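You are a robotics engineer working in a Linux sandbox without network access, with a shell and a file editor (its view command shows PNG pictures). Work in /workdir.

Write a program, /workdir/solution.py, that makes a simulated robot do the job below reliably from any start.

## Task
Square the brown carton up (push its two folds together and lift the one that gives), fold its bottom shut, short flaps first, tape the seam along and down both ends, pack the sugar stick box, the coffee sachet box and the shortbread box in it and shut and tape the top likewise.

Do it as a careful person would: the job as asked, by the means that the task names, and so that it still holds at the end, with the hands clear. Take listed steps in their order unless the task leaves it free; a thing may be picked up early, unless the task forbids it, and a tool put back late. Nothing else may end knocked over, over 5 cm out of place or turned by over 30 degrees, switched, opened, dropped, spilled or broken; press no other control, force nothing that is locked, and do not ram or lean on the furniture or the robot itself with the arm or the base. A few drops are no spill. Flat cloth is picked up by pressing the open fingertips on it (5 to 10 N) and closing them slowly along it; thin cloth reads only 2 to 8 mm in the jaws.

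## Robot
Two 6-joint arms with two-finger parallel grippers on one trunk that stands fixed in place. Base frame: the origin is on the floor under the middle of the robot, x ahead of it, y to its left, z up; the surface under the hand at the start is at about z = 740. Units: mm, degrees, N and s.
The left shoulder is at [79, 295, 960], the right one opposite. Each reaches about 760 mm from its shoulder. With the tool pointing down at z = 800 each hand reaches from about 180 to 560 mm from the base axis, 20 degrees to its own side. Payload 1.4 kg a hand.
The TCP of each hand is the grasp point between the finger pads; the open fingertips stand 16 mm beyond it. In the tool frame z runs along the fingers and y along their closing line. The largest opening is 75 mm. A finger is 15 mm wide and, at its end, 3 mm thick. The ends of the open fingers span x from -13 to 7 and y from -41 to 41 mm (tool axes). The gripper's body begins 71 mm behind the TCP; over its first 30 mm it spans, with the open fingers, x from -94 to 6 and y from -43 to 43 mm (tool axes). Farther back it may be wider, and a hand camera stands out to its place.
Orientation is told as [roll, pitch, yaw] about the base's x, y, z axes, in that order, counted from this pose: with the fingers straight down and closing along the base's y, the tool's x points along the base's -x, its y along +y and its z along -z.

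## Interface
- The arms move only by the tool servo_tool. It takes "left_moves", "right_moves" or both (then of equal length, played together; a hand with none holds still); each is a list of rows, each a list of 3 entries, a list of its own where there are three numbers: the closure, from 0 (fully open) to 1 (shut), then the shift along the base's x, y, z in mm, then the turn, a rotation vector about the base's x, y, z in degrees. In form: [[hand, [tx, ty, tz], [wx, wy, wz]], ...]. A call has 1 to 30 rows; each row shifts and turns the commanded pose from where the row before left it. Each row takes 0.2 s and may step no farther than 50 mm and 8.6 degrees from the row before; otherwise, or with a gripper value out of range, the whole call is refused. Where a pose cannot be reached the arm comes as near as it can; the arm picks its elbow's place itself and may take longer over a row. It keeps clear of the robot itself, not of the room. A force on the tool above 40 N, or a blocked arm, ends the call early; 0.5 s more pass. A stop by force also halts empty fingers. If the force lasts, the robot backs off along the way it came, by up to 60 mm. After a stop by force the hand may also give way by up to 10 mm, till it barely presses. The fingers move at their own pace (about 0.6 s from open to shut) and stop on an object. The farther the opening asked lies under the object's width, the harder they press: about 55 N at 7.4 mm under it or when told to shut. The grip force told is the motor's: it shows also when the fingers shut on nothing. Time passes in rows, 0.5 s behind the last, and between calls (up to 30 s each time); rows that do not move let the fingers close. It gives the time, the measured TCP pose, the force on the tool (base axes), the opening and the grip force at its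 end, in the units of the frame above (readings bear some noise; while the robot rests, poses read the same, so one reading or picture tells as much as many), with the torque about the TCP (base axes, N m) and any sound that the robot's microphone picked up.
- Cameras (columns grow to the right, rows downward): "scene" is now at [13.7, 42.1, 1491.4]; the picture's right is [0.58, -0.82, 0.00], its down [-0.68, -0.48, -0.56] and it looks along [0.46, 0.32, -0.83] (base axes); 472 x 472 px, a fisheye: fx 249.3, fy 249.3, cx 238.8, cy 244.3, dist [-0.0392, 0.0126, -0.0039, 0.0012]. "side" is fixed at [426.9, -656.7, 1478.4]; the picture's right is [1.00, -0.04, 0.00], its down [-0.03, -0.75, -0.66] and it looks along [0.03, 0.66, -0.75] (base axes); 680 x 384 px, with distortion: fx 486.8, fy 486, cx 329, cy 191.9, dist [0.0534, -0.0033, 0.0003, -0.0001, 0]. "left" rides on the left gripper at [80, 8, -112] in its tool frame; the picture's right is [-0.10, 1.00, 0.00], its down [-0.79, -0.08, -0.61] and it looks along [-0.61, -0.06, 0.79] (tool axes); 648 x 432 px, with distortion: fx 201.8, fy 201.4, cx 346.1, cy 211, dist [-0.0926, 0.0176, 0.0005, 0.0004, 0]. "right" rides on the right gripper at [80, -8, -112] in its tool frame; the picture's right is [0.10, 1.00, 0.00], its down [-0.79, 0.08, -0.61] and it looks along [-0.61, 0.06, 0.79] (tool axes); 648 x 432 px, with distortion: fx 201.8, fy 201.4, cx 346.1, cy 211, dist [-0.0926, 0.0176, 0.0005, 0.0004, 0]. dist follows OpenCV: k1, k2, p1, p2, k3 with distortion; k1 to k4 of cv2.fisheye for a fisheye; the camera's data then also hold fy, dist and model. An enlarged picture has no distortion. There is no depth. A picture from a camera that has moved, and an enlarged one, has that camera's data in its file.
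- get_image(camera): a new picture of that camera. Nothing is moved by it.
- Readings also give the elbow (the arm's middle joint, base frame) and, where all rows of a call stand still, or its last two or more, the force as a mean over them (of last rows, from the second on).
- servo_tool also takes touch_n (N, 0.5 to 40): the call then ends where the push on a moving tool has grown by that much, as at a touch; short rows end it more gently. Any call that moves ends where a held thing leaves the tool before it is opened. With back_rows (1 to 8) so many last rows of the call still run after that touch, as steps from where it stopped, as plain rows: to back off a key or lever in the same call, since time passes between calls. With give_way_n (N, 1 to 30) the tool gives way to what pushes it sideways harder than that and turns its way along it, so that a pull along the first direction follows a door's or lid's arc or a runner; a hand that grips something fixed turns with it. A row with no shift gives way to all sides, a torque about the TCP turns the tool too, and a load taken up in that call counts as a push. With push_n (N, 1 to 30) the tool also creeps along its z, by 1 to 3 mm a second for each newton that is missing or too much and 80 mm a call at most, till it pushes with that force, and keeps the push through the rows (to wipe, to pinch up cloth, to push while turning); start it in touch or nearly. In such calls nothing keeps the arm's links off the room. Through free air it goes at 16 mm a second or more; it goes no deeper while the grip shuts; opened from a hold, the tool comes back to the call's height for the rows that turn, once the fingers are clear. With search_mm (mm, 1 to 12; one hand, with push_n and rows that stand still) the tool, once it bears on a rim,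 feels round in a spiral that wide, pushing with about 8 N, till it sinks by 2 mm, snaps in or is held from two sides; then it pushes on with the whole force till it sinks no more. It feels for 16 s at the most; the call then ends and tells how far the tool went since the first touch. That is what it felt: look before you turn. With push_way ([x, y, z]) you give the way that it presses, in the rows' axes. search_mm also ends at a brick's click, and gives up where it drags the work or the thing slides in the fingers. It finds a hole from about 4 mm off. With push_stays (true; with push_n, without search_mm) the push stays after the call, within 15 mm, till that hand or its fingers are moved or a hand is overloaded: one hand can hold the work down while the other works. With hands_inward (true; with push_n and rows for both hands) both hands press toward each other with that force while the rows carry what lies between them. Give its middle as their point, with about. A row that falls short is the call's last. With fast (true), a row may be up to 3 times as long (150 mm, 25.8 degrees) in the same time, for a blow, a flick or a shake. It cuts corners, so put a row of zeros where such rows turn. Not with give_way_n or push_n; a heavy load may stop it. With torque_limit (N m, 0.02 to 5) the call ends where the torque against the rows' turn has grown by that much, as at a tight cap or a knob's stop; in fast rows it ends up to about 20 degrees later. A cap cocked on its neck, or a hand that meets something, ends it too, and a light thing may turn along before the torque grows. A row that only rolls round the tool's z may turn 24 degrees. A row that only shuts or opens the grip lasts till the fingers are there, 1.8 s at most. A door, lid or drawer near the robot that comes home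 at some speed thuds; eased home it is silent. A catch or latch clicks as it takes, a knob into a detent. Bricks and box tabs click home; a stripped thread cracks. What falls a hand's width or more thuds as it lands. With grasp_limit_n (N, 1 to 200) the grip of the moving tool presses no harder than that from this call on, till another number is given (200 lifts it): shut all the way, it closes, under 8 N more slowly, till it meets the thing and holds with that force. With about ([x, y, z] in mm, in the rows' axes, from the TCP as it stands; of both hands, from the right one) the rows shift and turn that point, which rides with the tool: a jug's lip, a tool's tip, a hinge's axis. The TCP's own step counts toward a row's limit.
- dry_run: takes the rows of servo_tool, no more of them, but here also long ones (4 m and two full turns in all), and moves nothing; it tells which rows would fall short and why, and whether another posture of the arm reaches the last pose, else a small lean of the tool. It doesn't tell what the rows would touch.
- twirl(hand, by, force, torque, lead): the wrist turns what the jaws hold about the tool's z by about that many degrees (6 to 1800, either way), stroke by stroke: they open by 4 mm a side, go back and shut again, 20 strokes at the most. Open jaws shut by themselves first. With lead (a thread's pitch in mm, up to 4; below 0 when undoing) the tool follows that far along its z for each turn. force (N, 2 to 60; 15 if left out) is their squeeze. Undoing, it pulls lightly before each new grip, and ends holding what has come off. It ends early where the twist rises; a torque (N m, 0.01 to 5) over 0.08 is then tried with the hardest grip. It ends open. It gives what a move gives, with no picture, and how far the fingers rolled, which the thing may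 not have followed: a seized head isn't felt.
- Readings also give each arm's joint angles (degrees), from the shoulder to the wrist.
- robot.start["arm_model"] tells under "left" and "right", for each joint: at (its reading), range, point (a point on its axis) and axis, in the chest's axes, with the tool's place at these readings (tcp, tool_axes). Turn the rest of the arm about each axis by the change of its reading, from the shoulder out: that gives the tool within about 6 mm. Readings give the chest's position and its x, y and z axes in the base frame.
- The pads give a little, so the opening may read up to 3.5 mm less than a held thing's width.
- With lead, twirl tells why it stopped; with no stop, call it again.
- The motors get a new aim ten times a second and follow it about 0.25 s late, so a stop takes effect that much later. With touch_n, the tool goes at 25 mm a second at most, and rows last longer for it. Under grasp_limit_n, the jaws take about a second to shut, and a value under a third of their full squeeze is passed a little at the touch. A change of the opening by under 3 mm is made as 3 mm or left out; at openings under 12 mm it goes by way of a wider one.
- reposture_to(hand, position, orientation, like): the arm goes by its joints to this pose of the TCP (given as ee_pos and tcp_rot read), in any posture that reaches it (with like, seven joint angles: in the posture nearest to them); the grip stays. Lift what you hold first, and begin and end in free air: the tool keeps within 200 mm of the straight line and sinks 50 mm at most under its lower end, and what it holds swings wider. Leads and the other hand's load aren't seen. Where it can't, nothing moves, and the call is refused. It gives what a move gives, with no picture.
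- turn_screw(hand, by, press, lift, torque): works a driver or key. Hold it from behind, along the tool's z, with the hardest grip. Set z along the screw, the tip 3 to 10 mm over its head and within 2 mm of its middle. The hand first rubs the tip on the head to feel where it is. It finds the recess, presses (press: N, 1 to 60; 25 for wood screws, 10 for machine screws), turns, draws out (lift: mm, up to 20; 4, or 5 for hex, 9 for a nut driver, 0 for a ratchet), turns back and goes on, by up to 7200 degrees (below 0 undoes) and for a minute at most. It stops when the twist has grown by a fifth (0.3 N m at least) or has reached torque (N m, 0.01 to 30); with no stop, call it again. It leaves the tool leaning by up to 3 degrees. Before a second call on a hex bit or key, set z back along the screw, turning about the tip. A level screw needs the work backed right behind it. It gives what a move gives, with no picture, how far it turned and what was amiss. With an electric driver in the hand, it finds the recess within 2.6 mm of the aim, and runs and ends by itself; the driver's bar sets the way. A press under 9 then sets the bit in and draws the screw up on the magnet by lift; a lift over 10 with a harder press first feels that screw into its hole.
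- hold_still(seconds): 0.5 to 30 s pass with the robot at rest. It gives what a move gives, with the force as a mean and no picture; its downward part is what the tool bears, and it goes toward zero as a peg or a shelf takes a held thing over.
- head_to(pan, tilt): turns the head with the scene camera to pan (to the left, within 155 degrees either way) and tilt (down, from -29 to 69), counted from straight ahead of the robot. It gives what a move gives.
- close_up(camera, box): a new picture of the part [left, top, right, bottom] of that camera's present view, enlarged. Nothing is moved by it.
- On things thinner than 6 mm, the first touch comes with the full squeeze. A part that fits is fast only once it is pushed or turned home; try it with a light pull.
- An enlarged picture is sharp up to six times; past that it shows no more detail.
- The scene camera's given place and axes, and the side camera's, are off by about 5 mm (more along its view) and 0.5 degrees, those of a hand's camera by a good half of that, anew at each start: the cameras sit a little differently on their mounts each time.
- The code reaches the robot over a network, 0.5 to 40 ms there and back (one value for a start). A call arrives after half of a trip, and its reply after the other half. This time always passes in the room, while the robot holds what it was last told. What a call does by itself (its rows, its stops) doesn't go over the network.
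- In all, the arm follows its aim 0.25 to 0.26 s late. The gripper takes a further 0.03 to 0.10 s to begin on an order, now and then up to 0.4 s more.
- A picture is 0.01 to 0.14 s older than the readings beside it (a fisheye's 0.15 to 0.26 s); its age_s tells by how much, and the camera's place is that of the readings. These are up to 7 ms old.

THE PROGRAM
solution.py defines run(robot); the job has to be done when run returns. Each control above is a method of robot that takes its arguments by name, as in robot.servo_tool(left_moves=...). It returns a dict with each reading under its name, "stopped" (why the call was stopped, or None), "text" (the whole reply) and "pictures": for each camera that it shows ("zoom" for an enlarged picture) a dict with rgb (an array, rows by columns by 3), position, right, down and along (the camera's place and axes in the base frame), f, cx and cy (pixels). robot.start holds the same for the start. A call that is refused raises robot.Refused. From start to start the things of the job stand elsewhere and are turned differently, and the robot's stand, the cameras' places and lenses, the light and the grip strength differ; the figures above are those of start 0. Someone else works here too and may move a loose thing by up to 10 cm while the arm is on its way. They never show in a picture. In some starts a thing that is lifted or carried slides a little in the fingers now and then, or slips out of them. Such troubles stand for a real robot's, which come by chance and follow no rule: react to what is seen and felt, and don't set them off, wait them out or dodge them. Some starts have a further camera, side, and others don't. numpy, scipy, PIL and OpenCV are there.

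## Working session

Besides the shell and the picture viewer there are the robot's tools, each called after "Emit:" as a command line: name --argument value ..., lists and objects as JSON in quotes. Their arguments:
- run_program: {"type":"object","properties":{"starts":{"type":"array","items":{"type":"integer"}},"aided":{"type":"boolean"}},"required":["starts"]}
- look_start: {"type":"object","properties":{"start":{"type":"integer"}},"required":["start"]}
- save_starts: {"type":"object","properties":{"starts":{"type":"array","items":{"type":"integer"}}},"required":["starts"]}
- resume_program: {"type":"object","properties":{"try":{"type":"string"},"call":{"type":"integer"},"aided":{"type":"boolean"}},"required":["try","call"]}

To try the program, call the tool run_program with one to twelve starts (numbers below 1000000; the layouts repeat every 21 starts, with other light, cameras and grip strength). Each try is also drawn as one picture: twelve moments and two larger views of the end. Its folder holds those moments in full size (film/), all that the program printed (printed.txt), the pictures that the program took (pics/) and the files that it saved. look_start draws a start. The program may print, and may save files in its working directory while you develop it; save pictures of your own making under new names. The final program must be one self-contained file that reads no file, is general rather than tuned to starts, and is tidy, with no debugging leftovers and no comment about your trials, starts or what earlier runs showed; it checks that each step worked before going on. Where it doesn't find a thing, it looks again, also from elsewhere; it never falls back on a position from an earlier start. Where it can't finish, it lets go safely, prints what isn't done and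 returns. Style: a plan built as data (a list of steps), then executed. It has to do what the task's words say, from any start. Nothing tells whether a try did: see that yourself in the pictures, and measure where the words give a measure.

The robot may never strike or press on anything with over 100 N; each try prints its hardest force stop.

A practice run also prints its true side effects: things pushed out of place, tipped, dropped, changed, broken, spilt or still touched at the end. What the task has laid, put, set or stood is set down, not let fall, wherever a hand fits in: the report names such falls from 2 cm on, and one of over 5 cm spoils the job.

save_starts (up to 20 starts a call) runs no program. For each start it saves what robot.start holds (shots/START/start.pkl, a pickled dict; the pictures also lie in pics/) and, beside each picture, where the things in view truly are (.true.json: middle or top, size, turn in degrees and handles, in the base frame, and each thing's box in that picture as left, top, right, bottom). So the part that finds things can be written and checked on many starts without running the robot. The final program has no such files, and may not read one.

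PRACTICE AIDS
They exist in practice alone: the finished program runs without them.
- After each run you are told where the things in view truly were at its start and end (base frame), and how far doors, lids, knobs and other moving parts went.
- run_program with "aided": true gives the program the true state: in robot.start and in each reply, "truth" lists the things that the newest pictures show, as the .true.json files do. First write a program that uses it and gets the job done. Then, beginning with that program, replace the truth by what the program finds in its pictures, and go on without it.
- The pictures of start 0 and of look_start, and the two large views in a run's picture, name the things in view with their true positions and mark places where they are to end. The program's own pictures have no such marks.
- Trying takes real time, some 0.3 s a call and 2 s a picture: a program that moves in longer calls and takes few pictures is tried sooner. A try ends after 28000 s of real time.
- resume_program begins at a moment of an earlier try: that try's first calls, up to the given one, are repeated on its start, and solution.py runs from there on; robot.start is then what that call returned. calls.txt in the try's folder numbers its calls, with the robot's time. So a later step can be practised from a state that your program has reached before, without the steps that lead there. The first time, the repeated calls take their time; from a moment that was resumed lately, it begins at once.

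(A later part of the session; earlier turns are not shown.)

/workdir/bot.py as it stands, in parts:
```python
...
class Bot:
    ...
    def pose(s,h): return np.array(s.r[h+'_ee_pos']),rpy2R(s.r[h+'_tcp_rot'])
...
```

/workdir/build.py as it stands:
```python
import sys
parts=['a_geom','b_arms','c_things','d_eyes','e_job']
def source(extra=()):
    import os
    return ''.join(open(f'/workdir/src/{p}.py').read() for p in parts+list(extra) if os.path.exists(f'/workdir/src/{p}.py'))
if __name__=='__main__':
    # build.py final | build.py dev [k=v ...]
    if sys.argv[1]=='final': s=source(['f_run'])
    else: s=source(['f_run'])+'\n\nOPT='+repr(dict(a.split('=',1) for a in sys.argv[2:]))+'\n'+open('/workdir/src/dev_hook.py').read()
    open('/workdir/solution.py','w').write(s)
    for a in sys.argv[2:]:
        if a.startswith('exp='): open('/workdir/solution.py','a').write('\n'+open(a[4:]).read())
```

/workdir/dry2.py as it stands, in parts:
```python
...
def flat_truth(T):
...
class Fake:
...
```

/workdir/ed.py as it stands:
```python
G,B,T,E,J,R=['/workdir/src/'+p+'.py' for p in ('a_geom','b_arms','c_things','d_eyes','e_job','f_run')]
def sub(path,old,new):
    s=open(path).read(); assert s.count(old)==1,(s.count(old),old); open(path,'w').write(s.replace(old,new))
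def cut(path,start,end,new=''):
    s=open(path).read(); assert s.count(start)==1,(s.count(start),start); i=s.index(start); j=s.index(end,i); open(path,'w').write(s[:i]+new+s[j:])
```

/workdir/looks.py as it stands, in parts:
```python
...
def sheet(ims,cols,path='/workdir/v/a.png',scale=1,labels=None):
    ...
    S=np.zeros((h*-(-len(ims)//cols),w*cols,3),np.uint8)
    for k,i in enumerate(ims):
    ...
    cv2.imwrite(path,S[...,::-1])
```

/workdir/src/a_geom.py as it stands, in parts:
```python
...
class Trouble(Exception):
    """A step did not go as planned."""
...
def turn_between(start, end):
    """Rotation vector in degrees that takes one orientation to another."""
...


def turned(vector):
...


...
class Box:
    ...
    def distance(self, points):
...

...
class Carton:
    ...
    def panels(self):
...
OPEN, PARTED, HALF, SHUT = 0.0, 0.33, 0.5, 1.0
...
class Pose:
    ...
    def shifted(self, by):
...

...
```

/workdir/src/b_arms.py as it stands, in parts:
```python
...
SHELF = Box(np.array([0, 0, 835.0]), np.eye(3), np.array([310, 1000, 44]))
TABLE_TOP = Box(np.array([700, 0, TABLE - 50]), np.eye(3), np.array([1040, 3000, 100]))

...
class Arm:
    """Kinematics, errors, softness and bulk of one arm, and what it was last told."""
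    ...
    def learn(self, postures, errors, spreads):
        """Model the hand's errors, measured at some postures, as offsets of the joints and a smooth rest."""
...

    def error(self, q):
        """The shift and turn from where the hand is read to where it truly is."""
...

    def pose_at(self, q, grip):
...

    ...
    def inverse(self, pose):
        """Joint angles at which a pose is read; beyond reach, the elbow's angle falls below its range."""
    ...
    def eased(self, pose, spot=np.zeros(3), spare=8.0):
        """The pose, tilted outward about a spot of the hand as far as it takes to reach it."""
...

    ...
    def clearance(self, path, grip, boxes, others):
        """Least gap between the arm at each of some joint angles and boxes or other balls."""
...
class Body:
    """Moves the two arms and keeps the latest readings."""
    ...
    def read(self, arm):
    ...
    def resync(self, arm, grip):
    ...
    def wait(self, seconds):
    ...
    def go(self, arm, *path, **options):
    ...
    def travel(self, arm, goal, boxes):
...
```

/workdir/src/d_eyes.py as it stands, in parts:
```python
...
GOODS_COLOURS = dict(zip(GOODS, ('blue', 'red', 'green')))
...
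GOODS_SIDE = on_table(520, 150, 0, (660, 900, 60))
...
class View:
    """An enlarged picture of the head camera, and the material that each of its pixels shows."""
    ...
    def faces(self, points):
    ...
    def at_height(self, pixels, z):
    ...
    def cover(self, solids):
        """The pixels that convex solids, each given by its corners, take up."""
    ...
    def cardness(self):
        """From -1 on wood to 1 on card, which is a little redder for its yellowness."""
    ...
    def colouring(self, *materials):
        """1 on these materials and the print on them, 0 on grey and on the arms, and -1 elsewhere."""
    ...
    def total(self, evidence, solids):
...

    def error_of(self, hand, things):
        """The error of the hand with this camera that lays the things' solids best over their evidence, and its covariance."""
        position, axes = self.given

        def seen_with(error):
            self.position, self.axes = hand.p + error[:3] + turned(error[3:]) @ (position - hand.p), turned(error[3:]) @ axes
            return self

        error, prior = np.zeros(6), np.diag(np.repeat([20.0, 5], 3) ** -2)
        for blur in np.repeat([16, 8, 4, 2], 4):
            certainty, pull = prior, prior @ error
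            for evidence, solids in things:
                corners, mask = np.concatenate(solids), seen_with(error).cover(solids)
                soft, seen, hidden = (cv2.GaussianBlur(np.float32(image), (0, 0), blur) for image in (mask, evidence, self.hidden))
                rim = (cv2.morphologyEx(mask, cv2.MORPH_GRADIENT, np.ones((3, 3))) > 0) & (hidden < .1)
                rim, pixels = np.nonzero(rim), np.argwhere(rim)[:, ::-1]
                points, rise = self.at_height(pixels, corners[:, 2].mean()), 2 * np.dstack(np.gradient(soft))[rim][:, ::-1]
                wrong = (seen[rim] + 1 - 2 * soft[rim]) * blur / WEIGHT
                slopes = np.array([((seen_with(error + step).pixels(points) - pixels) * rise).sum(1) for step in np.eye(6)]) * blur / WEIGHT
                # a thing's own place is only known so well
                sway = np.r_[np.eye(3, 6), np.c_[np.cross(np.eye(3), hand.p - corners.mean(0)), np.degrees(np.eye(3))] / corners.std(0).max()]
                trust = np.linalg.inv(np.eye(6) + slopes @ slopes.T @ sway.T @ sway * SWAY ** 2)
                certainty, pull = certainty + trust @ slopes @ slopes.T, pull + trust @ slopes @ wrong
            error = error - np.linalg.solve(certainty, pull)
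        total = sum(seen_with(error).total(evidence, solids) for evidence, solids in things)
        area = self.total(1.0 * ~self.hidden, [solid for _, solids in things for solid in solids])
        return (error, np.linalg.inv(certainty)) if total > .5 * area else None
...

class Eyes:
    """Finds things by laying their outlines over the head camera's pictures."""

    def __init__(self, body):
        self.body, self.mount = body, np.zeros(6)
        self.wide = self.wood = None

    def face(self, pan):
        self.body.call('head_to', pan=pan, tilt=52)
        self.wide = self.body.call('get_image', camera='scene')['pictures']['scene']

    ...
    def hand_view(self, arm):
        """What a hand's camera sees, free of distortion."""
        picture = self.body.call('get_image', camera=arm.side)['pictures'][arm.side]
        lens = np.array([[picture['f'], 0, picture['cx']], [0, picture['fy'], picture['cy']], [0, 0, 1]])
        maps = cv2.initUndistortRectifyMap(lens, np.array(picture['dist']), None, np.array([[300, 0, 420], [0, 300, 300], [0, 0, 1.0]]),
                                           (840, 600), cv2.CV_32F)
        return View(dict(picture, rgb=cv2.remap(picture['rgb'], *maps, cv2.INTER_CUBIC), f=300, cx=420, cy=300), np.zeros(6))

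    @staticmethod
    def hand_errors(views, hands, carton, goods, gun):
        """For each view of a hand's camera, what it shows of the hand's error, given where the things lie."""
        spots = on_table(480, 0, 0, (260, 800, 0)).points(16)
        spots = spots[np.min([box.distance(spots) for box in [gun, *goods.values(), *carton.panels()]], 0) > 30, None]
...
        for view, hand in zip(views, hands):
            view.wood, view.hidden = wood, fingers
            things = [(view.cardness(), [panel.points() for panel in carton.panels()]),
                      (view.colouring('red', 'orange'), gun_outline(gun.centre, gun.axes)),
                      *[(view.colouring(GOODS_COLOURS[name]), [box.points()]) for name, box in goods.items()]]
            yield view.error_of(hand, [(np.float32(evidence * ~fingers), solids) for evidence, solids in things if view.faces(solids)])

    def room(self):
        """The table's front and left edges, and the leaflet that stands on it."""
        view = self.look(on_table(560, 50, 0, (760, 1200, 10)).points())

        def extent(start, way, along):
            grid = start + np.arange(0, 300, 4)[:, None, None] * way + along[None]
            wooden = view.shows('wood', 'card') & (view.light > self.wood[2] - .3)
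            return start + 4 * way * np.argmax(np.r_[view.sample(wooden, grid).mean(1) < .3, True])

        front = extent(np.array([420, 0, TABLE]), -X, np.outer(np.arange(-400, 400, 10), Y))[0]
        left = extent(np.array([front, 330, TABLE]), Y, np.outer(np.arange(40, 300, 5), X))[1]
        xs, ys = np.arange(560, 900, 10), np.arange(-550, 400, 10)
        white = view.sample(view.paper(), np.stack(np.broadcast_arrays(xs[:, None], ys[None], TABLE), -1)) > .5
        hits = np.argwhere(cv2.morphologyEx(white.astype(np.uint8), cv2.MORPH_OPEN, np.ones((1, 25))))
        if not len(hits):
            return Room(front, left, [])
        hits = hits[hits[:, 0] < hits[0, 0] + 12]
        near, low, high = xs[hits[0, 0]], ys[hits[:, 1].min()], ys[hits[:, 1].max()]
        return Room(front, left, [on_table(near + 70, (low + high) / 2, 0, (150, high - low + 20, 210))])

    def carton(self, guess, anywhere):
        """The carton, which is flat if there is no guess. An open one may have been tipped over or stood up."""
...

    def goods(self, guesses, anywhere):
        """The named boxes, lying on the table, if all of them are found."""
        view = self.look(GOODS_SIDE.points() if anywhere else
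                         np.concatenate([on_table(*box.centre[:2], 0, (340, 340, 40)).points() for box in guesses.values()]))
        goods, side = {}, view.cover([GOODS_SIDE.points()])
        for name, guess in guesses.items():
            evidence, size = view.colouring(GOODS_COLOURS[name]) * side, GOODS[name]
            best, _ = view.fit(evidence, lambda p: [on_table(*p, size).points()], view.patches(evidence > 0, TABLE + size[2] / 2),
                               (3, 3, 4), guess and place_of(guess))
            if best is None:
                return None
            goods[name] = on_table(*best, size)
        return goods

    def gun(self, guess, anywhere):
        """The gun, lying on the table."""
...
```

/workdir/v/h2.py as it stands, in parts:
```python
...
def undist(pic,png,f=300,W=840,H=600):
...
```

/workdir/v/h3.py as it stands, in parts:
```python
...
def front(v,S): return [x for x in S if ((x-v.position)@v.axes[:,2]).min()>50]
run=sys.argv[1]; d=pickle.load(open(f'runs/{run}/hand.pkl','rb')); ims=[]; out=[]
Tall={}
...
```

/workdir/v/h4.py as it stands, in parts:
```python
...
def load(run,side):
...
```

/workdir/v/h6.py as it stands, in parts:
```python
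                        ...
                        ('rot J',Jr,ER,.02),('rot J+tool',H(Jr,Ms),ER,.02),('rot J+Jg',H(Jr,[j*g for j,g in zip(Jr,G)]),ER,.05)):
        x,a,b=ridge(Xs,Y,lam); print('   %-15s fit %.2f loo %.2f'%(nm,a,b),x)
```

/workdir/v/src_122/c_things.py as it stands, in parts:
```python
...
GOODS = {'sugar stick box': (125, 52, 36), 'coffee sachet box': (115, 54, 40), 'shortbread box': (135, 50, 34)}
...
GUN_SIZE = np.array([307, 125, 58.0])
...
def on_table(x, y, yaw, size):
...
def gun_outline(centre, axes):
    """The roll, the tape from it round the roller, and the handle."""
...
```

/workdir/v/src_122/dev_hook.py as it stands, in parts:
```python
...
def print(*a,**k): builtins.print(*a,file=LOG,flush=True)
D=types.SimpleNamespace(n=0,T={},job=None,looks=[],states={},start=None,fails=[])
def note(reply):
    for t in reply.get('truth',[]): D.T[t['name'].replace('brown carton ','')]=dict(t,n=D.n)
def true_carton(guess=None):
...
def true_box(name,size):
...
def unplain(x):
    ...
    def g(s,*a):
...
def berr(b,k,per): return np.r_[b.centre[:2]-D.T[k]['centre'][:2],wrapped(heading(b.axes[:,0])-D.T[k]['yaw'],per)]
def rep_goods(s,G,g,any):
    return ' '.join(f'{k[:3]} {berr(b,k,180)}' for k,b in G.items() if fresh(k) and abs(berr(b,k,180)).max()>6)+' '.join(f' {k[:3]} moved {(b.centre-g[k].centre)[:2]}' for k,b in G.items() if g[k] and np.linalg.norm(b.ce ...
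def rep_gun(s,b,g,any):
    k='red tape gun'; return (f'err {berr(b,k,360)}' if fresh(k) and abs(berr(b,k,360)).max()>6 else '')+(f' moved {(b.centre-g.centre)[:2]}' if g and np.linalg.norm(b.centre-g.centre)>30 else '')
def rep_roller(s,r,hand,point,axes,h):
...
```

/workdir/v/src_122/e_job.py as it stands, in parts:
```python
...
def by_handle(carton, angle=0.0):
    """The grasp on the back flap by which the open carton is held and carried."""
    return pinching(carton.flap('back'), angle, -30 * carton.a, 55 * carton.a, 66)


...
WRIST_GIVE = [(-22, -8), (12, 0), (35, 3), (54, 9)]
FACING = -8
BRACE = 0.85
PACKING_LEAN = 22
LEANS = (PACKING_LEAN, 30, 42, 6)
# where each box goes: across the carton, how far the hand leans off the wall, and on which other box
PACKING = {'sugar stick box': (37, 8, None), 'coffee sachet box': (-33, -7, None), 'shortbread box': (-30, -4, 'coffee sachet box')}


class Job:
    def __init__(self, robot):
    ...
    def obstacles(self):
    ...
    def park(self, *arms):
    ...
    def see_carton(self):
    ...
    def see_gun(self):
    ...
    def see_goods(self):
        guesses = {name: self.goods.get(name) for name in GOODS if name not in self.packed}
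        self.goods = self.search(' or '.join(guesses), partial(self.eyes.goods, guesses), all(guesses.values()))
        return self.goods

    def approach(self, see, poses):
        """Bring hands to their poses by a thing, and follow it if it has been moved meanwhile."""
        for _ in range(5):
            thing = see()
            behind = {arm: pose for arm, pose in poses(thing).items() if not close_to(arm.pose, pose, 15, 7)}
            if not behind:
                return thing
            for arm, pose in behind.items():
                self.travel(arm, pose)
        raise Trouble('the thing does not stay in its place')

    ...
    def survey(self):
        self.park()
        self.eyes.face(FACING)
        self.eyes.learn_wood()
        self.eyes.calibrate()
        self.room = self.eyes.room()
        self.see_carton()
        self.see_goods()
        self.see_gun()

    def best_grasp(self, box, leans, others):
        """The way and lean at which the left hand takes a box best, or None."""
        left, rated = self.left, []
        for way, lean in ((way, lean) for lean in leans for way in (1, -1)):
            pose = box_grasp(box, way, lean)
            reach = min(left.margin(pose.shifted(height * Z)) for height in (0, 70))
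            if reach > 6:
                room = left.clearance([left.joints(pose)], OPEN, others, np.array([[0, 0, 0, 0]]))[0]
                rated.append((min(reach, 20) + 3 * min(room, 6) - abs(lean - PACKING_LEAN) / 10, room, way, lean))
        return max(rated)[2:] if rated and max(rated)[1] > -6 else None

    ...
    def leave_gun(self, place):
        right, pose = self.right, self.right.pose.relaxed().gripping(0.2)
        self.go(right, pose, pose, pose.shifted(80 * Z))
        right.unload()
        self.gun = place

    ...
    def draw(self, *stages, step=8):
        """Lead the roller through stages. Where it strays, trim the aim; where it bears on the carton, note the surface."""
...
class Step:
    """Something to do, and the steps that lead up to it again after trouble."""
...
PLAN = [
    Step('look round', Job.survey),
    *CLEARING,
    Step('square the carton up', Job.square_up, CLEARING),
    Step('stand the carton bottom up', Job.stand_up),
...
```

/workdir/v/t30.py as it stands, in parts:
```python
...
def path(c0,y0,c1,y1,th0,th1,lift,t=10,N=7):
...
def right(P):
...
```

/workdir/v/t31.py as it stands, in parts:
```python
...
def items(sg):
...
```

View /workdir/v/b.png

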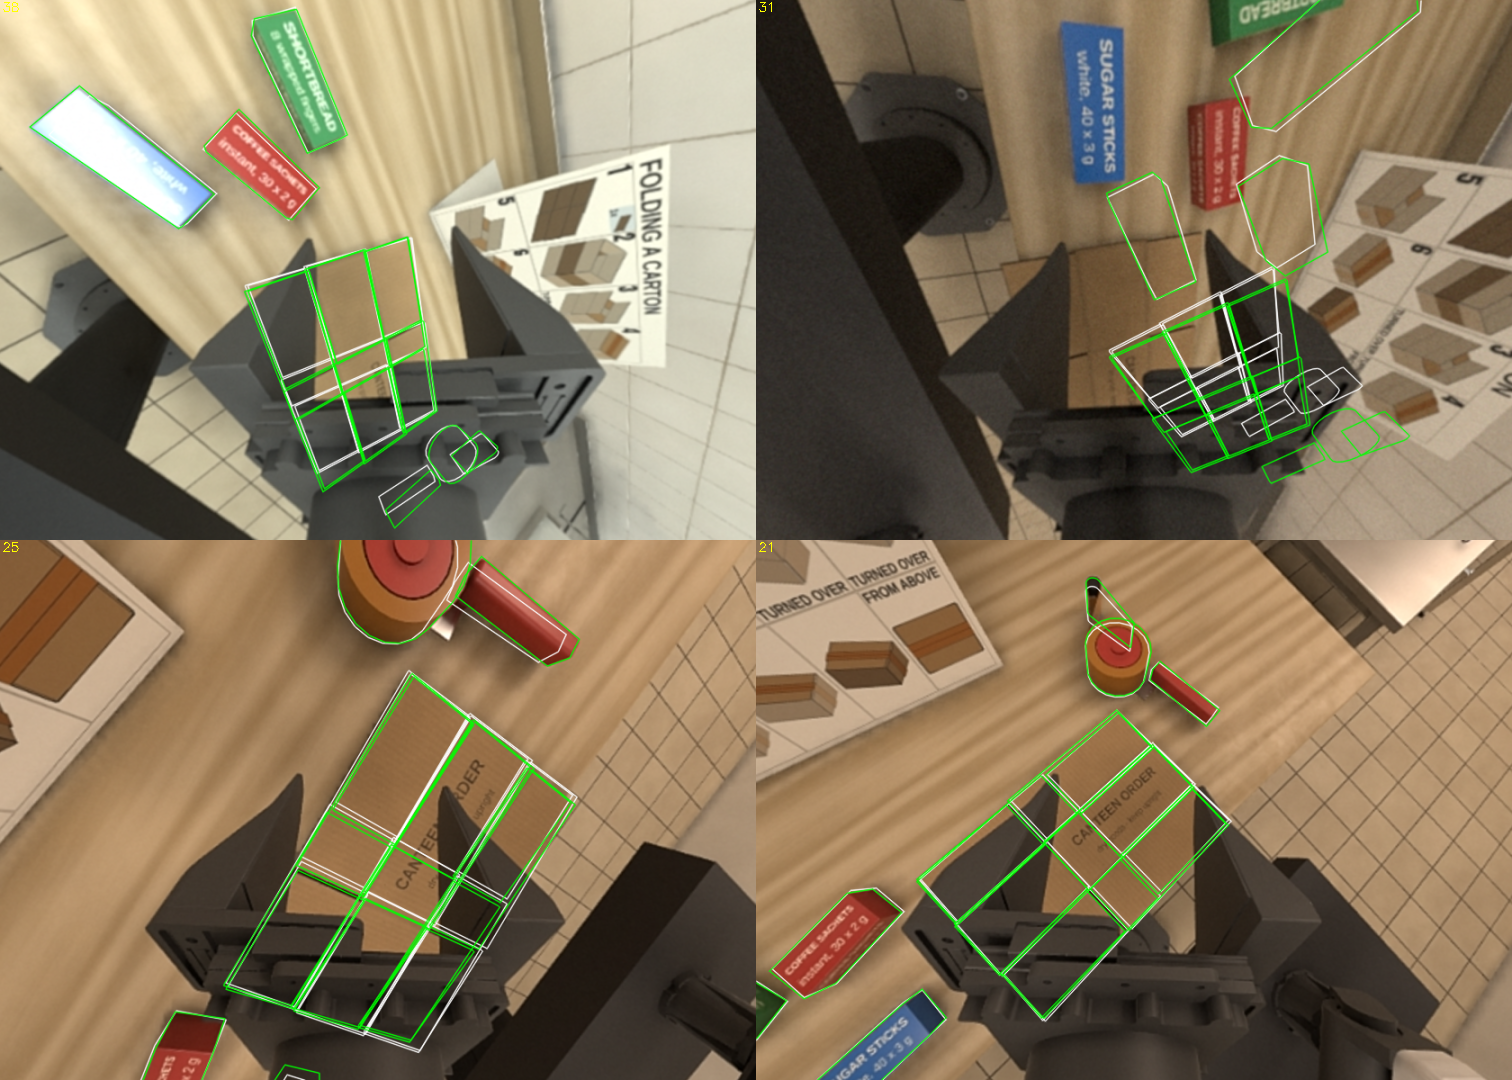

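View /workdir/v/a.png

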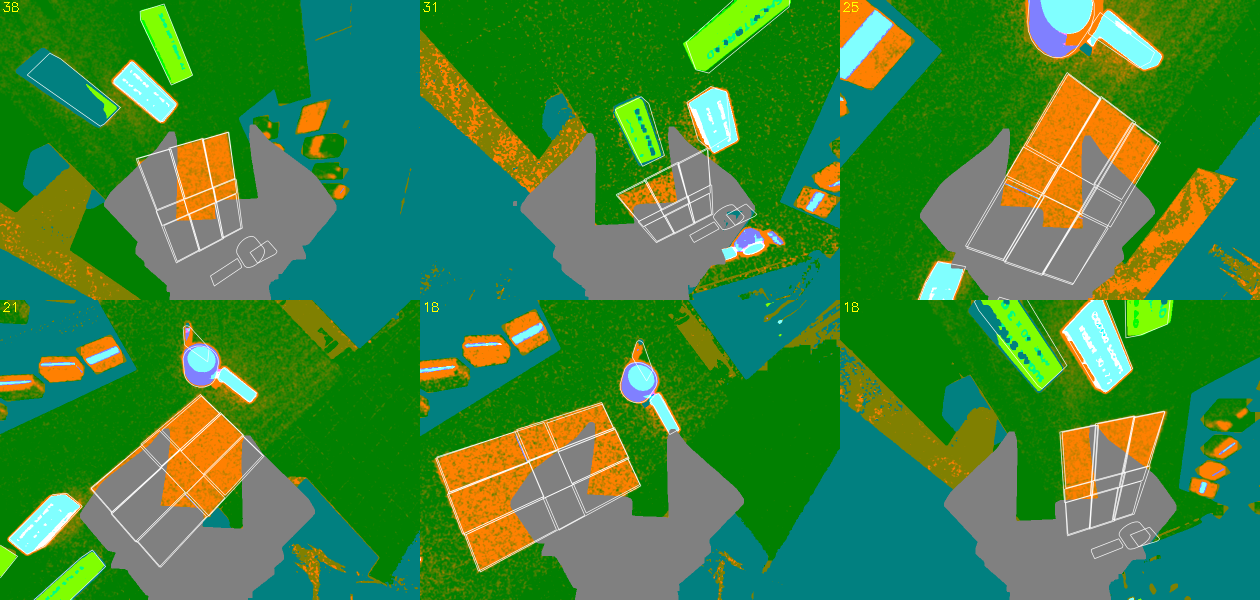

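```bash
cd /workdir; cat > v/ed11.py <<'EOF'
import sys; sys.path.insert(0,'/workdir')
from ed import *
cut(E,"    def error_of(self, hand, things):","\n\nclass Eyes:",'''    def hand_error(self, hand, things, guess, reach):
        """A better guess at the error of the hand with this camera, and its covariance.

        It is told from the evidence within some reach of the things' outlines."""
        position, axes = self.given

        def seen_with(error):
            self.position, self.axes = hand.p + error[:3] + turned(error[3:]) @ (position - hand.p), turned(error[3:]) @ axes
            return self

        certainty, pull = np.diag(np.repeat([30.0, 8], 3) ** -2), np.zeros(6)
        for evidence, solids in things:
            corners, mask = np.concatenate(solids), seen_with(guess).cover(solids)
            rim = np.nonzero(cv2.morphologyEx(mask, cv2.MORPH_GRADIENT, np.ones((3, 3))))
            mask = np.float32(mask) * 2 - 1
            soft, sure, wrong = (cv2.blur(image, (2 * reach + 1,) * 2) for image in (mask, abs(evidence), evidence - abs(evidence) * mask))
            pixels, rise = np.c_[rim[::-1]], np.c_[tuple(cv2.Scharr(soft, -1, *way)[rim] for way in ((1, 0), (0, 1)))] * sure[rim][:, None] / 32
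            points = self.at_height(pixels, corners[:, 2].mean())
            slopes = np.array([((seen_with(guess + step).pixels(points) - pixels) * rise).sum(1) for step in np.eye(6)]) * reach / WEIGHT
            # a thing's own place is only known so well
            sway = np.r_[np.eye(3, 6), np.c_[np.cross(np.eye(3), hand.p - corners.mean(0)), np.degrees(np.eye(3))] / corners.std(0).max()]
            trusted = np.linalg.solve(np.eye(6) + slopes @ slopes.T @ sway.T @ sway * SWAY ** 2, slopes)
            certainty, pull = certainty + trusted @ slopes.T, pull + trusted @ wrong[rim] * reach / WEIGHT
        return guess - np.linalg.solve(certainty, pull), np.linalg.inv(certainty)
WEIGHT,SWAY=20,1.5
''')
cut(E,"    @staticmethod\n    def hand_errors(","    def room(self):",'''    @staticmethod
    def calibrate_hand(arm, views, hands, carton, goods, gun):
        """Find an arm's errors from where its camera saw the things lie; gives how well their outlines then fit."""
        spots = on_table(480, 0, 0, (260, 800, 0)).points(16)
        spots = spots[np.min([box.distance(spots) for box in [gun, *goods.values(), *carton.panels()]], 0) > 30, None]
        wood = np.median(np.concatenate([np.dstack([view.tone, view.light])[view.cover(filter(view.faces, spots)) > 0] for view in views]), 0)
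        fingers = cv2.dilate(np.uint8(np.percentile([view.light for view in views], 75, 0) < wood[2] - .45), np.ones((7, 7))) > 0
        sights, postures = [], [arm.inverse(hand) for hand in hands]
        for view in views:
            view.wood, view.hidden = wood, fingers
            things = [(view.cardness(), [panel.points() for panel in carton.panels()]),
                      (view.colouring('red', 'orange'), gun_outline(gun.centre, gun.axes)),
                      *[(view.colouring(GOODS_COLOURS[name]), [box.points()]) for name, box in goods.items()]]
            sights.append([(np.float32(evidence * ~fingers), solids) for evidence, solids in things if view.faces(solids)])
        for reach in np.repeat([32, 16, 8, 4], 4):
            arm.learn(postures, *zip(*[view.hand_error(hand, things, arm.error(q), reach)
                                       for view, hand, things, q in zip(views, hands, sights, postures)]))
        return np.divide(*np.sum([[view.total(evidence, solids), view.total(abs(evidence), solids)]
                                  for view, things in zip(views, sights) for evidence, solids in things], 0))

''')
EOF
python3 v/ed11.py
cat > v/h9.py <<'EOF'
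import sys; sys.path.insert(0,'/workdir'); sys.path.insert(0,'/workdir/v')
from h4 import *
import os
ims=[]
View.hand_error.__globals__.update({k:float(os.environ[k]) for k in('WEIGHT','SWAY') if k in os.environ})
def rms(x): return np.sqrt((x[:,:3]**2).sum(1).mean()).round(1)
for run in sys.argv[1:]:
    d=pickle.load(open(f'runs/{run}/hand.pkl','rb')); c,G,g=[unplain(d[k]) for k in('carton','goods','gun')]
    T={}
    for s in d['shots']: T.update(s['T'])
    D.T=T; tc=flat_truth({('brown carton '+k):v for k,v in T.items()}); tG={k:true_box(k,GOODS[k]) for k in GOODS}; tg=true_box('red tape gun',GUN_SIZE)
    if os.environ.get('TRUE'): c,G,g=tc,tG,tg
    for side in ('left','right'):
        A,R=load(run,side); Q=np.array([r['q'] for r in R]); RE=np.array([np.r_[r['t'].p-r['m'].p,turn_between(r['m'].R,r['t'].R)] for r in R]); SS=[s for s in d['shots'] if s['side']==side]
        def fit(SS):
            A=Arm(side); V=[]; H=[]
            for s in SS:
                b=Body(Fake()); b.reading=s['reading']; b.call=lambda *a,**k:{'pictures':{side:dict({k:np.array(v) if isinstance(v,list) else v for k,v in s['pic'].items()},rgb=cv2.imdecode(s['png'],1))}}
                V.append(RealEyes(b).hand_view(A)); H.append(b.read(A))
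            D.q=RealEyes.calibrate_hand(A,V,H,c,G,g); D.V=V; return np.array([A.error(q) for q in Q])
        h=[fit(SS[k::2]) for k in (0,1)]; t0=time.time(); all_=fit(SS); t=time.time()-t0
        A.learn(Q,RE,[np.diag(np.repeat([9,.3],3))]*len(Q)); ref=np.array([A.error(q) for q in Q])
        print(run,side,'size',rms(all_),'| gp-gph3',rms(all_-ref),(all_-ref).mean(0)[:3],'| halves',rms(h[0]-h[1]),'fit %.2f'%D.q,'%.0fs'%t)
        S_=[b.points() for b in c.panels()+list(G.values())]+gun_outline(g.centre,g.axes)
        for s,v,e in zip(SS,D.V,all_-ref): ims.append((np.linalg.norm(e[:3]),draw(undist(s['pic'],s['png'])['rgb'],v,[x for x in S_ if v.faces(x)],(255,255,255))))
ims.sort(key=lambda x:-x[0]); sheet([i[1] for i in ims[:6]],3,scale=.55,labels=[round(i[0]) for i in ims[:6]])
EOF
(TRUE=1 python3 v/h9.py 125_start12 125_start11 125_start10 > v/o1.txt &  TRUE=1 WEIGHT=50 python3 v/h9.py 125_start12 125_start11 125_start10 > v/o2.txt; wait); cat v/o1.txt v/o2.txt
```

```text
125_start12 left size 10.3 | gp-gph3 4.4 [-2.6  1.3 -2.4] | halves 3.9 fit 0.91 22s
125_start12 right size 9.1 | gp-gph3 5.1 [-0.1  1.2  0.1] | halves 4.1 fit 0.92 20s
125_start11 left size 23.0 | gp-gph3 6.1 [4.5 1.4 1.1] | halves 5.4 fit 0.87 20s
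125_start11 right size 5.4 | gp-gph3 4.8 [-3.6  1.9 -0.9] | halves 2.6 fit 0.95 18s
125_start10 left size 6.3 | gp-gph3 4.1 [-3.3  1.  -1.1] | halves 3.9 fit 0.91 19s
125_start10 right size 12.0 | gp-gph3 4.0 [0.1 2.4 0.5] | halves 8.0 fit 0.94 20s
125_start12 left size 9.5 | gp-gph3 3.4 [-0.9  1.  -1.8] | halves 3.1 fit 0.91 21s
125_start12 right size 8.5 | gp-gph3 4.8 [ 0.3  0.5 -0.5] | halves 3.7 fit 0.92 20s
125_start11 left size 22.8 | gp-gph3 5.7 [4.1 1.3 0.8] | halves 4.6 fit 0.87 19s
125_start11 right size 3.5 | gp-gph3 3.0 [-2.4  0.7 -0.6] | halves 1.9 fit 0.95 18s
125_start10 left size 5.1 | gp-gph3 2.6 [-1.9  0.9 -1. ] | halves 3.3 fit 0.91 19s
125_start10 right size 11.1 | gp-gph3 3.0 [0.2 1.4 0.1] | halves 7.9 fit 0.94 20s
```

```bash
cd /workdir; cat vis.py | head -60; cat dry2.py | head -70
```

```text
import sys; sys.path.insert(0,'/workdir')
from dry2 import *
from looks import *
import time
H=open('/workdir/src/dev_hook.py').read()
D=types.SimpleNamespace(T={})
exec(H[H.index('def true_carton'):H.index('def record')]+H[H.index('def unplain'):H.index('#EYES')]+H[H.index('def true_gun'):H.index('def roller_str')])
def withtruth(L,T=None):
    D.T=dict(T or {})
    for l in L:
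        D.T.update(l['truth']); l['g']=unplain(l['guess']); g=l['g'] if isinstance(l['g'],Carton) else None
        if g is None and l['kind']!='carton': g=next((unplain(k['guess']) for k in L if k['kind']=='carton' and k['n']>=l['n']-1 and k['guess']),None)
        l['c']=true_carton(g) if l['truth'] else None; l['T']=dict(D.T)
    return L
def woodof(l):
    v=View(l['pic'],np.zeros(6)); m=v.cover([on_table(550,100,0,(380,700,1)).points()])>0
    return np.r_[np.median(v.tone[m],0),np.median(v.light[m])]
def draw(im,v,solids,col=(0,255,255)):
    im=np.ascontiguousarray(im.copy())
    for s in solids: cv2.polylines(im,[cv2.convexHull((v.pixels(s)*16).astype(np.int32))],True,col,1,cv2.LINE_AA,4)
    return im
GC=dict(zip(GOODS,('blue','red','green')))
def truecam(L):
    """camera mount that makes true things fit"""
    wood=woodof([l for l in L if l['kind']=='goods'][0]); terms=[]
    for l in L:
        if not l['truth']: continue
        v=View(l['pic'],np.zeros(6),wood)
        if l['kind']=='goods' and len(terms)<6:
            for k in GOODS:
                t=l['T'][k]; terms.append((l['pic'],(v.shows(GC[k])*2.-1)*~v.shows('grey'),[on_table(*t['centre'][:2],t['yaw'],GOODS[k]).points()]))
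        if l['kind']=='carton' and l['reading']['left_ee_pos'][1]>480 and l['reading']['right_ee_pos'][1]<-480 and l['c']:
            terms.append((l['pic'],v.cardness(),[b.points() for b in l['c'].panels()]))
    vs=[View(p,np.zeros(6),wood) for p,_,_ in terms]; base=[(v.position,v.axes) for v in vs]
    def score(m):
        t=0
        for v,(p,A),(_,e,s) in zip(vs,base,terms): v.position=p+m[:3]; v.axes=turned(m[3:]/10)@A; t+=v.total(e,s)/np.sqrt(len(s))
        return t-(m**2).sum()*.5
    m=np.zeros(6)
    for k in range(3): m,_=climb(score,m,np.full(6,5.-k),400)
    return np.r_[m[:3],m[3:]/10],wood
"""offline run of the plan with a fake robot and perfect eyes"""
import sys,json,glob,types,warnings; sys.path.insert(0,'/workdir'); warnings.simplefilter('ignore')
import build,numpy as np
from scipy.spatial import cKDTree
import geo
M=types.ModuleType('sol'); sys.modules['sol']=M; exec(compile(build.source(),'sol','exec'),M.__dict__); globals().update({k:v for k,v in M.__dict__.items() if not k.startswith('__')})
np.set_printoptions(precision=1,suppress=True,linewidth=200)
EDGE=dict(enumerate([(250,735),(260,520),(200,600),(245,530),(295,440),(330,530),(240,600),(210,620),(340,470),(205,500),(265,550),(225,520),(300,520),(205,600),(340,540),(270,500),(270,500),(200,520),(230,600),(215,600),(270,460)]))
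def truth(s):
    T={}
    for f in glob.glob(f'/workdir/shots/{s}/pics/*.true.json'):
        for t in json.load(open(f))['things']: T[t['name']]=t
    return T
def flat_truth(T):
    if 'brown carton left wall' in T and 'brown carton right wall' in T:
        l,r=[np.array(T['brown carton '+k+' wall']['centre']) for k in ('left','right')]; c=(l+r)/2
        return Carton(c[0],c[1],heading(r-l),90.,2.)
    for side,u in (('front',-85),('left',-120),('right',120),('back',85)):
        for end,t in (('bottom',-92),('top',92)):
            k=f'brown carton {side} {end} flap'
            if k in T:
                yaw=wrapped(heading(T[k]['axis'])+90,180)-90; c=np.array(T[k]['centre'])-u*toward(yaw)-t*toward(yaw+90); return Carton(c[0],c[1],yaw,90.,2.)
class FakeEyes:
    S=1
    def __init__(s,body): s.T=truth(s.S)
    def room(s): return types.SimpleNamespace(front=EDGE[s.S][0],left=EDGE[s.S][1],fixtures=[])
    def carton(s,g,any):
        if g: return g
        return flat_truth(s.T)
    def goods(s,g,any): return {k:g[k] or on_table(*s.T[k]['centre'][:2],s.T[k]['yaw'],GOODS[k]) for k in g}
    def gun(s,g,any): return g or on_table(602,-500,18,GUN_SIZE)
    def bare_seam(s,c): return 0
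    def shows_inside(s,c,n): return n not in JOB[0].goods
    def roller(s,h,p,a,c): return p,a
    def __getattr__(s,n): return lambda *a,**k: True
RealEyes=M.Eyes; M.Eyes=FakeEyes
def gap(L,R):
    A=geo.hand('left',L.p,L.R,75*(1-L.grip)); B=geo.hand('right',R.p,R.R,75*(1-R.grip)); fat=lambda k:16 if k in('wrist','fore') else 0
    if np.linalg.norm(L.p-R.p)>520: return (99,)
    return min((round(cKDTree(P).query(Q)[0].min()-fat(k)-fat(m)),k,m) for k,P in A.items() for m,Q in B.items())
class Fake:
    class Refused(Exception): pass
    def __init__(s):
        s.t=0; s.start={'text':'','stopped':None,'pictures':{}}
        for h,p in (('left',[330,220,1000]),('right',[270,-60,960])): s.start.update({h+'_ee_pos':p,h+'_tcp_rot':[0,0,0],h+'_grip_width':75})
    def servo_tool(s,**k):
        s.t+=.5+.2*max(len(k.get(h+'_moves',[])) for h in ('left','right')); return dict(s.start,text='heard: rip, snap')
    def hold_still(s,seconds): s.t+=seconds; return s.start
import os
LOG=[]; CHECK=True; FING='FING' in os.environ
_move=Body.move
def line():
    f=sys._getframe(2); out=[]
    while f:
        if f.f_code.co_filename=='sol' and f.f_code.co_name not in('go','move','travel'): out.append(f'{f.f_code.co_name}:{f.f_lineno}')
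        f=f.f_back
    return '<'.join(out[:2])
def move(s,paths,**k):
    job=JOB[0]; where=line(); cur={a:a.pose for a in s.arms}; aim={a:a.aim for a in s.arms}; worst={'m':(99,),'gap':(99,),'body':(99,),'err':(0,),'gun':(99,),'handle':(99,)}; hit={}
    for i in range(max(map(len,paths.values()))):
        for a,p in paths.items():
            q=p[min(i,len(p)-1)]; m=a.margin(q); worst['m']=min(worst['m'],(round(m),a.side,i,'q%d'%np.argmin(np.minimum(a.joints(q)-JOINT_LOW,JOINT_HIGH-a.joints(q)))))
            if m<0: LOG.append((where,worst,hit)); raise Trouble(f'reach {where} {worst["m"]}')
            prev=aim[a]; cur[a]=q; aim[a]=a.command(q); worst['err']=max(worst['err'],(round(np.linalg.norm(aim[a].p-q.p)),a.side))
            mid=Pose((prev.p+aim[a].p)/2,turned(turn_between(prev.R,aim[a].R)/2)@prev.R)
            worst['m']=min(worst['m'],(round(a.margin(aim[a])),a.side,i,'cmd'),(round(a.margin(mid)),a.side,i,'mid'))
            worst['body']=min(worst['body'],(round(min(geo.body(a.side,x.p,x.R) for x in (q,aim[a]))),a.side))
            if CHECK and job.carton and not (s.opening(a)<6 and q.grip==1 and s.holding.get(a)):
                Hn=geo.hand(a.side,q.p,q.R,75*(1-q.grip))
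                for j,b in enumerate(job.carton.panels()):
```

```bash
cd /workdir; cat > v/ed12.py <<'EOF'
import sys; sys.path.insert(0,'/workdir')
from ed import *
sub(E,"WEIGHT,SWAY=20,1.5\n","")
sub(E,"for step in np.eye(6)]) * reach / WEIGHT","for step in np.eye(6)]) * reach / 50")
sub(E,"sway.T @ sway * SWAY ** 2, slopes)","sway.T @ sway * 2, slopes)")
sub(E,"wrong[rim] * reach / WEIGHT","wrong[rim] * reach / 50")
sub(E,'''    def goods(self, guesses, anywhere):
        """The named boxes, lying on the table, if all of them are found."""''','''    def goods(self, guesses, carton, anywhere):
        """The named boxes, lying on the table, if all of them are found. The carton may hide them."""''')
sub(E,"        goods, side = {}, view.cover([GOODS_SIDE.points()])\n","        view.hidden |= view.cover([panel.points() for panel in carton.panels()]) > 0\n        goods, side = {}, view.cover([GOODS_SIDE.points()])\n")
sub(J,"partial(self.eyes.goods, guesses)","partial(self.eyes.goods, guesses, self.carton)")
sub(J,"        self.go(right, pose, pose, pose.shifted(80 * Z))","        self.go(right, pose, pose, right.eased(pose.shifted(80 * Z)))")
sub(J,"-30 * carton.a, 55 * carton.a, 66)","-30 * carton.a, 50 * carton.a, 68)")
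sub(J,"FACING = -8\n",'''FACING = -8
# joint angles, like those of the job, at which each hand's camera is shown the things on the table
POSTURES = {'left': [(70, 0, 135, -5, 125, 20), (75, 15, 135, -40, 110, 60), (60, 20, 100, 45, 125, 40), (55, 20, 100, 20, 105, -100),
                     (45, 60, 30, 65, 100, 20), (25, 40, 70, 50, 75, 0), (45, 20, 110, 15, 95, 20), (40, 5, 140, -20, 95, -20),
                     (30, -5, 150, -25, 90, 0), (15, 15, 115, 20, 60, 0)],
            'right': [(-25, 35, 80, 50, 65, -60), (-25, 45, 75, 35, 45, -60), (5, 30, 90, 60, 50, -80), (35, 45, 65, 75, 70, -80),
                      (15, 35, 85, 35, 65, -40), (20, 30, 100, 5, 65, -60), (15, 15, 120, 10, 60, -40), (15, 15, 110, 35, 95, -20),
                      (70, 5, 145, -30, 135, 80), (10, 35, 85, 45, 40, 100)]}
''')
sub(J,'''        self.see_carton()
        self.see_goods()
        self.see_gun()

''','''        self.see_things()

    def calibrate_hand(self, side):
        """Learn where a hand truly is from what its camera shows in many postures."""
        body, arm = self.body, getattr(self, side)
        views, hands, before = [], [], self.see_things()
        for posture in np.array(POSTURES[side], float):
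            if arm.clearance([posture], OPEN, self.obstacles(), NO_BALLS)[0] > 25:
                self.travel(arm, arm.pose_at(posture, OPEN))
                body.wait(.5)
                views.append(self.eyes.hand_view(arm))
                hands.append(body.read(arm))
        self.park(arm)
        if np.linalg.norm(self.see_things() - before, axis=1).max() > 8:
            raise Trouble('a thing has been moved meanwhile')
        fit = self.eyes.calibrate_hand(arm, views, hands, self.carton, self.goods, self.gun)
        print('   hand', side, len(views), round(fit, 2), arm.offsets, np.linalg.norm([arm.error(q)[:3] for q in arm.postures], axis=1).round())
        body.resync(arm, OPEN)
        if fit < .6:
            raise Trouble(f'the {side} hand sees the things elsewhere than the head does')

''')
sub(J,"    def approach(self, see, poses):",'''    def see_things(self):
        return np.array([thing.centre for thing in (self.see_carton(), *self.see_goods().values(), self.see_gun())])

    def approach(self, see, poses):''')
sub(J,"OPEN, others, np.array([[0, 0, 0, 0]]))[0]","OPEN, others, NO_BALLS)[0]")
sub(B,"TABLE_TOP = Box(","NO_BALLS = np.zeros((1, 4))\nTABLE_TOP = Box(")
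sub(J,"    Step('look round', Job.survey),\n","    Step('look round', Job.survey),\n    *[Step(f'calibrate the {side} hand', partial(Job.calibrate_hand, side=side)) for side in POSTURES],\n")
sub('/workdir/src/dev_hook.py',"def rep_goods(s,G,g,any):","def rep_goods(s,G,g,c,any):")
sub('/workdir/dry2.py',"def goods(s,g,any)","def goods(s,g,c,any)")
EOF
python3 v/ed12.py; sed -n 70,120p dry2.py; cat > v/p2.py <<'EOF'
import sys; sys.path.insert(0,'/workdir')
from dry2 import *
for side in POSTURES:
    A=Arm(side)
    for q in np.array(POSTURES[side],float):
        P=A.pose_at(q,OPEN); cam=P.p+P.R@[80,0,-112]; d=P.R@[-.61,0,.79]
        low=on_table(500,0,0,(700,1400,58)); leaf=on_table(720,-100,0,(150,900,210))
        print(side,q,P.p.round(),'cam',cam.round(),'looks at',(cam+d*(740-cam[2])/d[2]).round()[:2],'clear',A.clearance([q],OPEN,[low],NO_BALLS).round(),A.clearance([q],OPEN,[leaf],NO_BALLS).round())
EOF
python3 v/p2.py
```

```text
                for j,b in enumerate(job.carton.panels()):
                    for nm,P in Hn.items():
                        d=b.distance(P).min()
                        if nm[0]=='f' and nm!='fore':
                            if FING and d<2: key=f'{a.side[0]}F/{SIDES[j//3][0]}{"Wud"[j%3]}'; hit[key]=min(hit.get(key,99),round(d))
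                        elif d<5: key=f'{a.side[0]}{nm}/{SIDES[j//3][0]}{"Wud"[j%3]}'; hit[key]=min(hit.get(key,99),round(d))
        if CHECK:
            worst['gap']=min(worst['gap'],gap(aim[s.left],aim[s.right]))
            if len(s.right.load):
                G=s.right.load; P=cur[s.right].p+G[:,:3]@cur[s.right].R.T; L=cur[s.left]
                worst['gun']=min(worst['gun'],(round((cKDTree(np.concatenate(list(geo.hand('left',L.p,L.R,75*(1-L.grip)).values()))).query(P)[0]-G[:,3]).min()),))
                pl=s.left.chain(s.left.joints(L))[2]; Q=np.r_[np.linspace(pl[1],pl[2],15),np.linspace(pl[2],pl[3],15)]
                worst['handle']=min(worst['handle'],(round((cKDTree(Q).query(P)[0]-G[:,3]).min()-36),))
    LOG.append((where,worst,hit)); _move(s,paths,**k)
REAL=(Body.measured,Body.opening); Body.move=move; Body.holding={}
Body.measured=lambda s,a:a.pose.relaxed() if a.pose else Pose(np.array(s.reading[a.side+'_ee_pos'],float),DOWN,0)
def opening(s,a):
    f=sys._getframe(1).f_code.co_name
    return {'shut_on_flap':2.8,'take_gun':21.8,'take_box':50,'idle':2.8 if a.aim and a.aim.grip==1 else 75}.get(f,75)
Body.opening=opening
JOB=[None]
_drag=Job.drag_nearer
def drag(job,name):
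    P=[]; go=job.go
    def spy(arm,*p,**k): P.append(p[0].p+p[0].R@TIP); go(arm,*p,**k)
    job.go=spy; _drag(job,name); job.go=go; b=job.goods[name]; d=(P[-1]-P[0])*[1,1,0]; e=(P[0]-b.centre)*[1,1,0]; r=np.linalg.norm(e)
    w=np.exp(-np.linalg.norm(d)/60); e2=unit(unit(e)*w+unit(d)*(1-w)); c=P[-1]-e2*r
    job.goods[name]=on_table(c[0],c[1],heading(e2),b.size); print('    drag',name,b.centre[:2],'->',c[:2])
Job.drag_nearer=drag
_put=Job.put_box
def put(job,name,place,lean): print('    carry',name,job.box_in_hand[1].centre[:2],'->',place.centre[:2],round(heading(place.axes[:,0]))); _put(job,name,place,lean)
Job.put_box=put
def show():
    for w,x,hit in LOG:
        out=[f'{k}{v}' for k,v in x.items() if (v[0]>95 if k=='err' else v[0]<{'m':4,'gap':35,'body':5,'gun':20,'handle':25}[k])]
        if out or hit: print('   ',w,*out,hit or '')
    LOG.clear()
def newjob(S):
    FakeEyes.S=S; r=Fake(); job=Job(r); JOB[0]=job; return job,r
def run(S,upto=99,quiet=False):
    job,r=newjob(S)
    for st in M.PLAN[:upto]:
        name=st.name
        try: st.action(job)
        except Trouble as e: show(); print(S,name,'TROUBLE',e); return
        show()
        if not quiet: print(S,name,'t=%.0f'%r.t)
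if __name__=='__main__':
    for S in sys.argv[2:]: run(int(S),int(sys.argv[1]),len(sys.argv)>3)
left [ 70.   0. 135.  -5. 125.  20.] [267. -26. 921.] cam [149.  45. 912.] looks at [-1314.   927.] clear [33.] [33.]
left [ 75.  15. 135. -40. 110.  60.] [ 206. -162.  929.] cam [  82. -101.  919.] looks at [-1632.   680.] clear [34.] [34.]
left [ 60.  20. 100.  45. 125.  40.] [312.   8. 910.] cam [182.  20. 954.] looks at [892. -53.] clear [83.] [83.]
left [  55.   20.  100.   20.  105. -100.] [417. -62. 971.] cam [ 415.   24. 1079.] looks at [ 408. -254.] clear [136.] [177.]
left [ 45.  60.  30.  65. 100.  20.] [464. -84. 917.] cam [352. -38. 981.] looks at [ 817. -231.] clear [103.] [123.]
left [25. 40. 70. 50. 75.  0.] [476.  58. 899.] cam [387. 132. 974.] looks at [ 694. -115.] clear [76.] [82.]
left [ 45.  20. 110.  15.  95.  20.] [371. -12. 875.] cam [257.  50. 922.] looks at [ 764. -221.] clear [57.] [95.]
left [ 40.   5. 140. -20.  95. -20.] [389.  63. 886.] cam [295. 164. 890.] looks at [-12677.  14573.] clear [62.] [120.]
left [ 30.  -5. 150. -25.  90.   0.] [383. 114. 898.] cam [264. 182. 885.] looks at [-669.  721.] clear [64.] [85.]
left [ 15.  15. 115.  20.  60.   0.] [411. 120. 893.] cam [312. 204. 937.] looks at [ 817. -211.] clear [63.] [121.]
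right [-25.  35.  80.  50.  65. -60.] [ 492. -462.  889.] cam [ 393. -538.  948.] looks at [ 774. -245.] clear [74.] [89.]
right [-25.  45.  75.  35.  45. -60.] [ 571. -438.  869.] cam [ 472. -534.  879.] looks at [3038. 1959.] clear [55.] [29.]
right [  5.  30.  90.  60.  50. -80.] [ 439. -193.  889.] cam [ 436. -326.  924.] looks at [454. 492.] clear [72.] [130.]
right [ 35.  45.  65.  75.  70. -80.] [402. -41. 876.] cam [ 460. -137.  955.] looks at [290. 146.] clear [56.] [114.]
right [ 15.  35.  85.  35.  65. -40.] [ 515. -132.  877.] cam [ 453. -246.  923.] looks at [730. 263.] clear [63.] [67.]
right [ 20.  30. 100.   5.  65. -60.] [549. -84. 891.] cam [ 512. -215.  914.] looks at [ 842. 1040.] clear [62.] [51.]
right [ 15.  15. 120.  10.  60. -40.] [ 440. -137.  875.] cam [ 378. -258.  898.] looks at [918. 798.] clear [60.] [118.]
right [ 15.  15. 110.  35.  95. -20.] [ 421. -234.  886.] cam [ 320. -279.  967.] looks at [ 624. -139.] clear [64.] [122.]
right [ 70.   5. 145. -30. 135.  80.] [281.  52. 923.] cam [145.  72. 923.] looks at [-7087.  1381.] clear [38.] [38.]
right [ 10.  35.  85.  45.  40. 100.] [485. -67. 965.] cam [ 471. -106. 1096.] looks at [511. -16.] clear [124.] [94.]
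```

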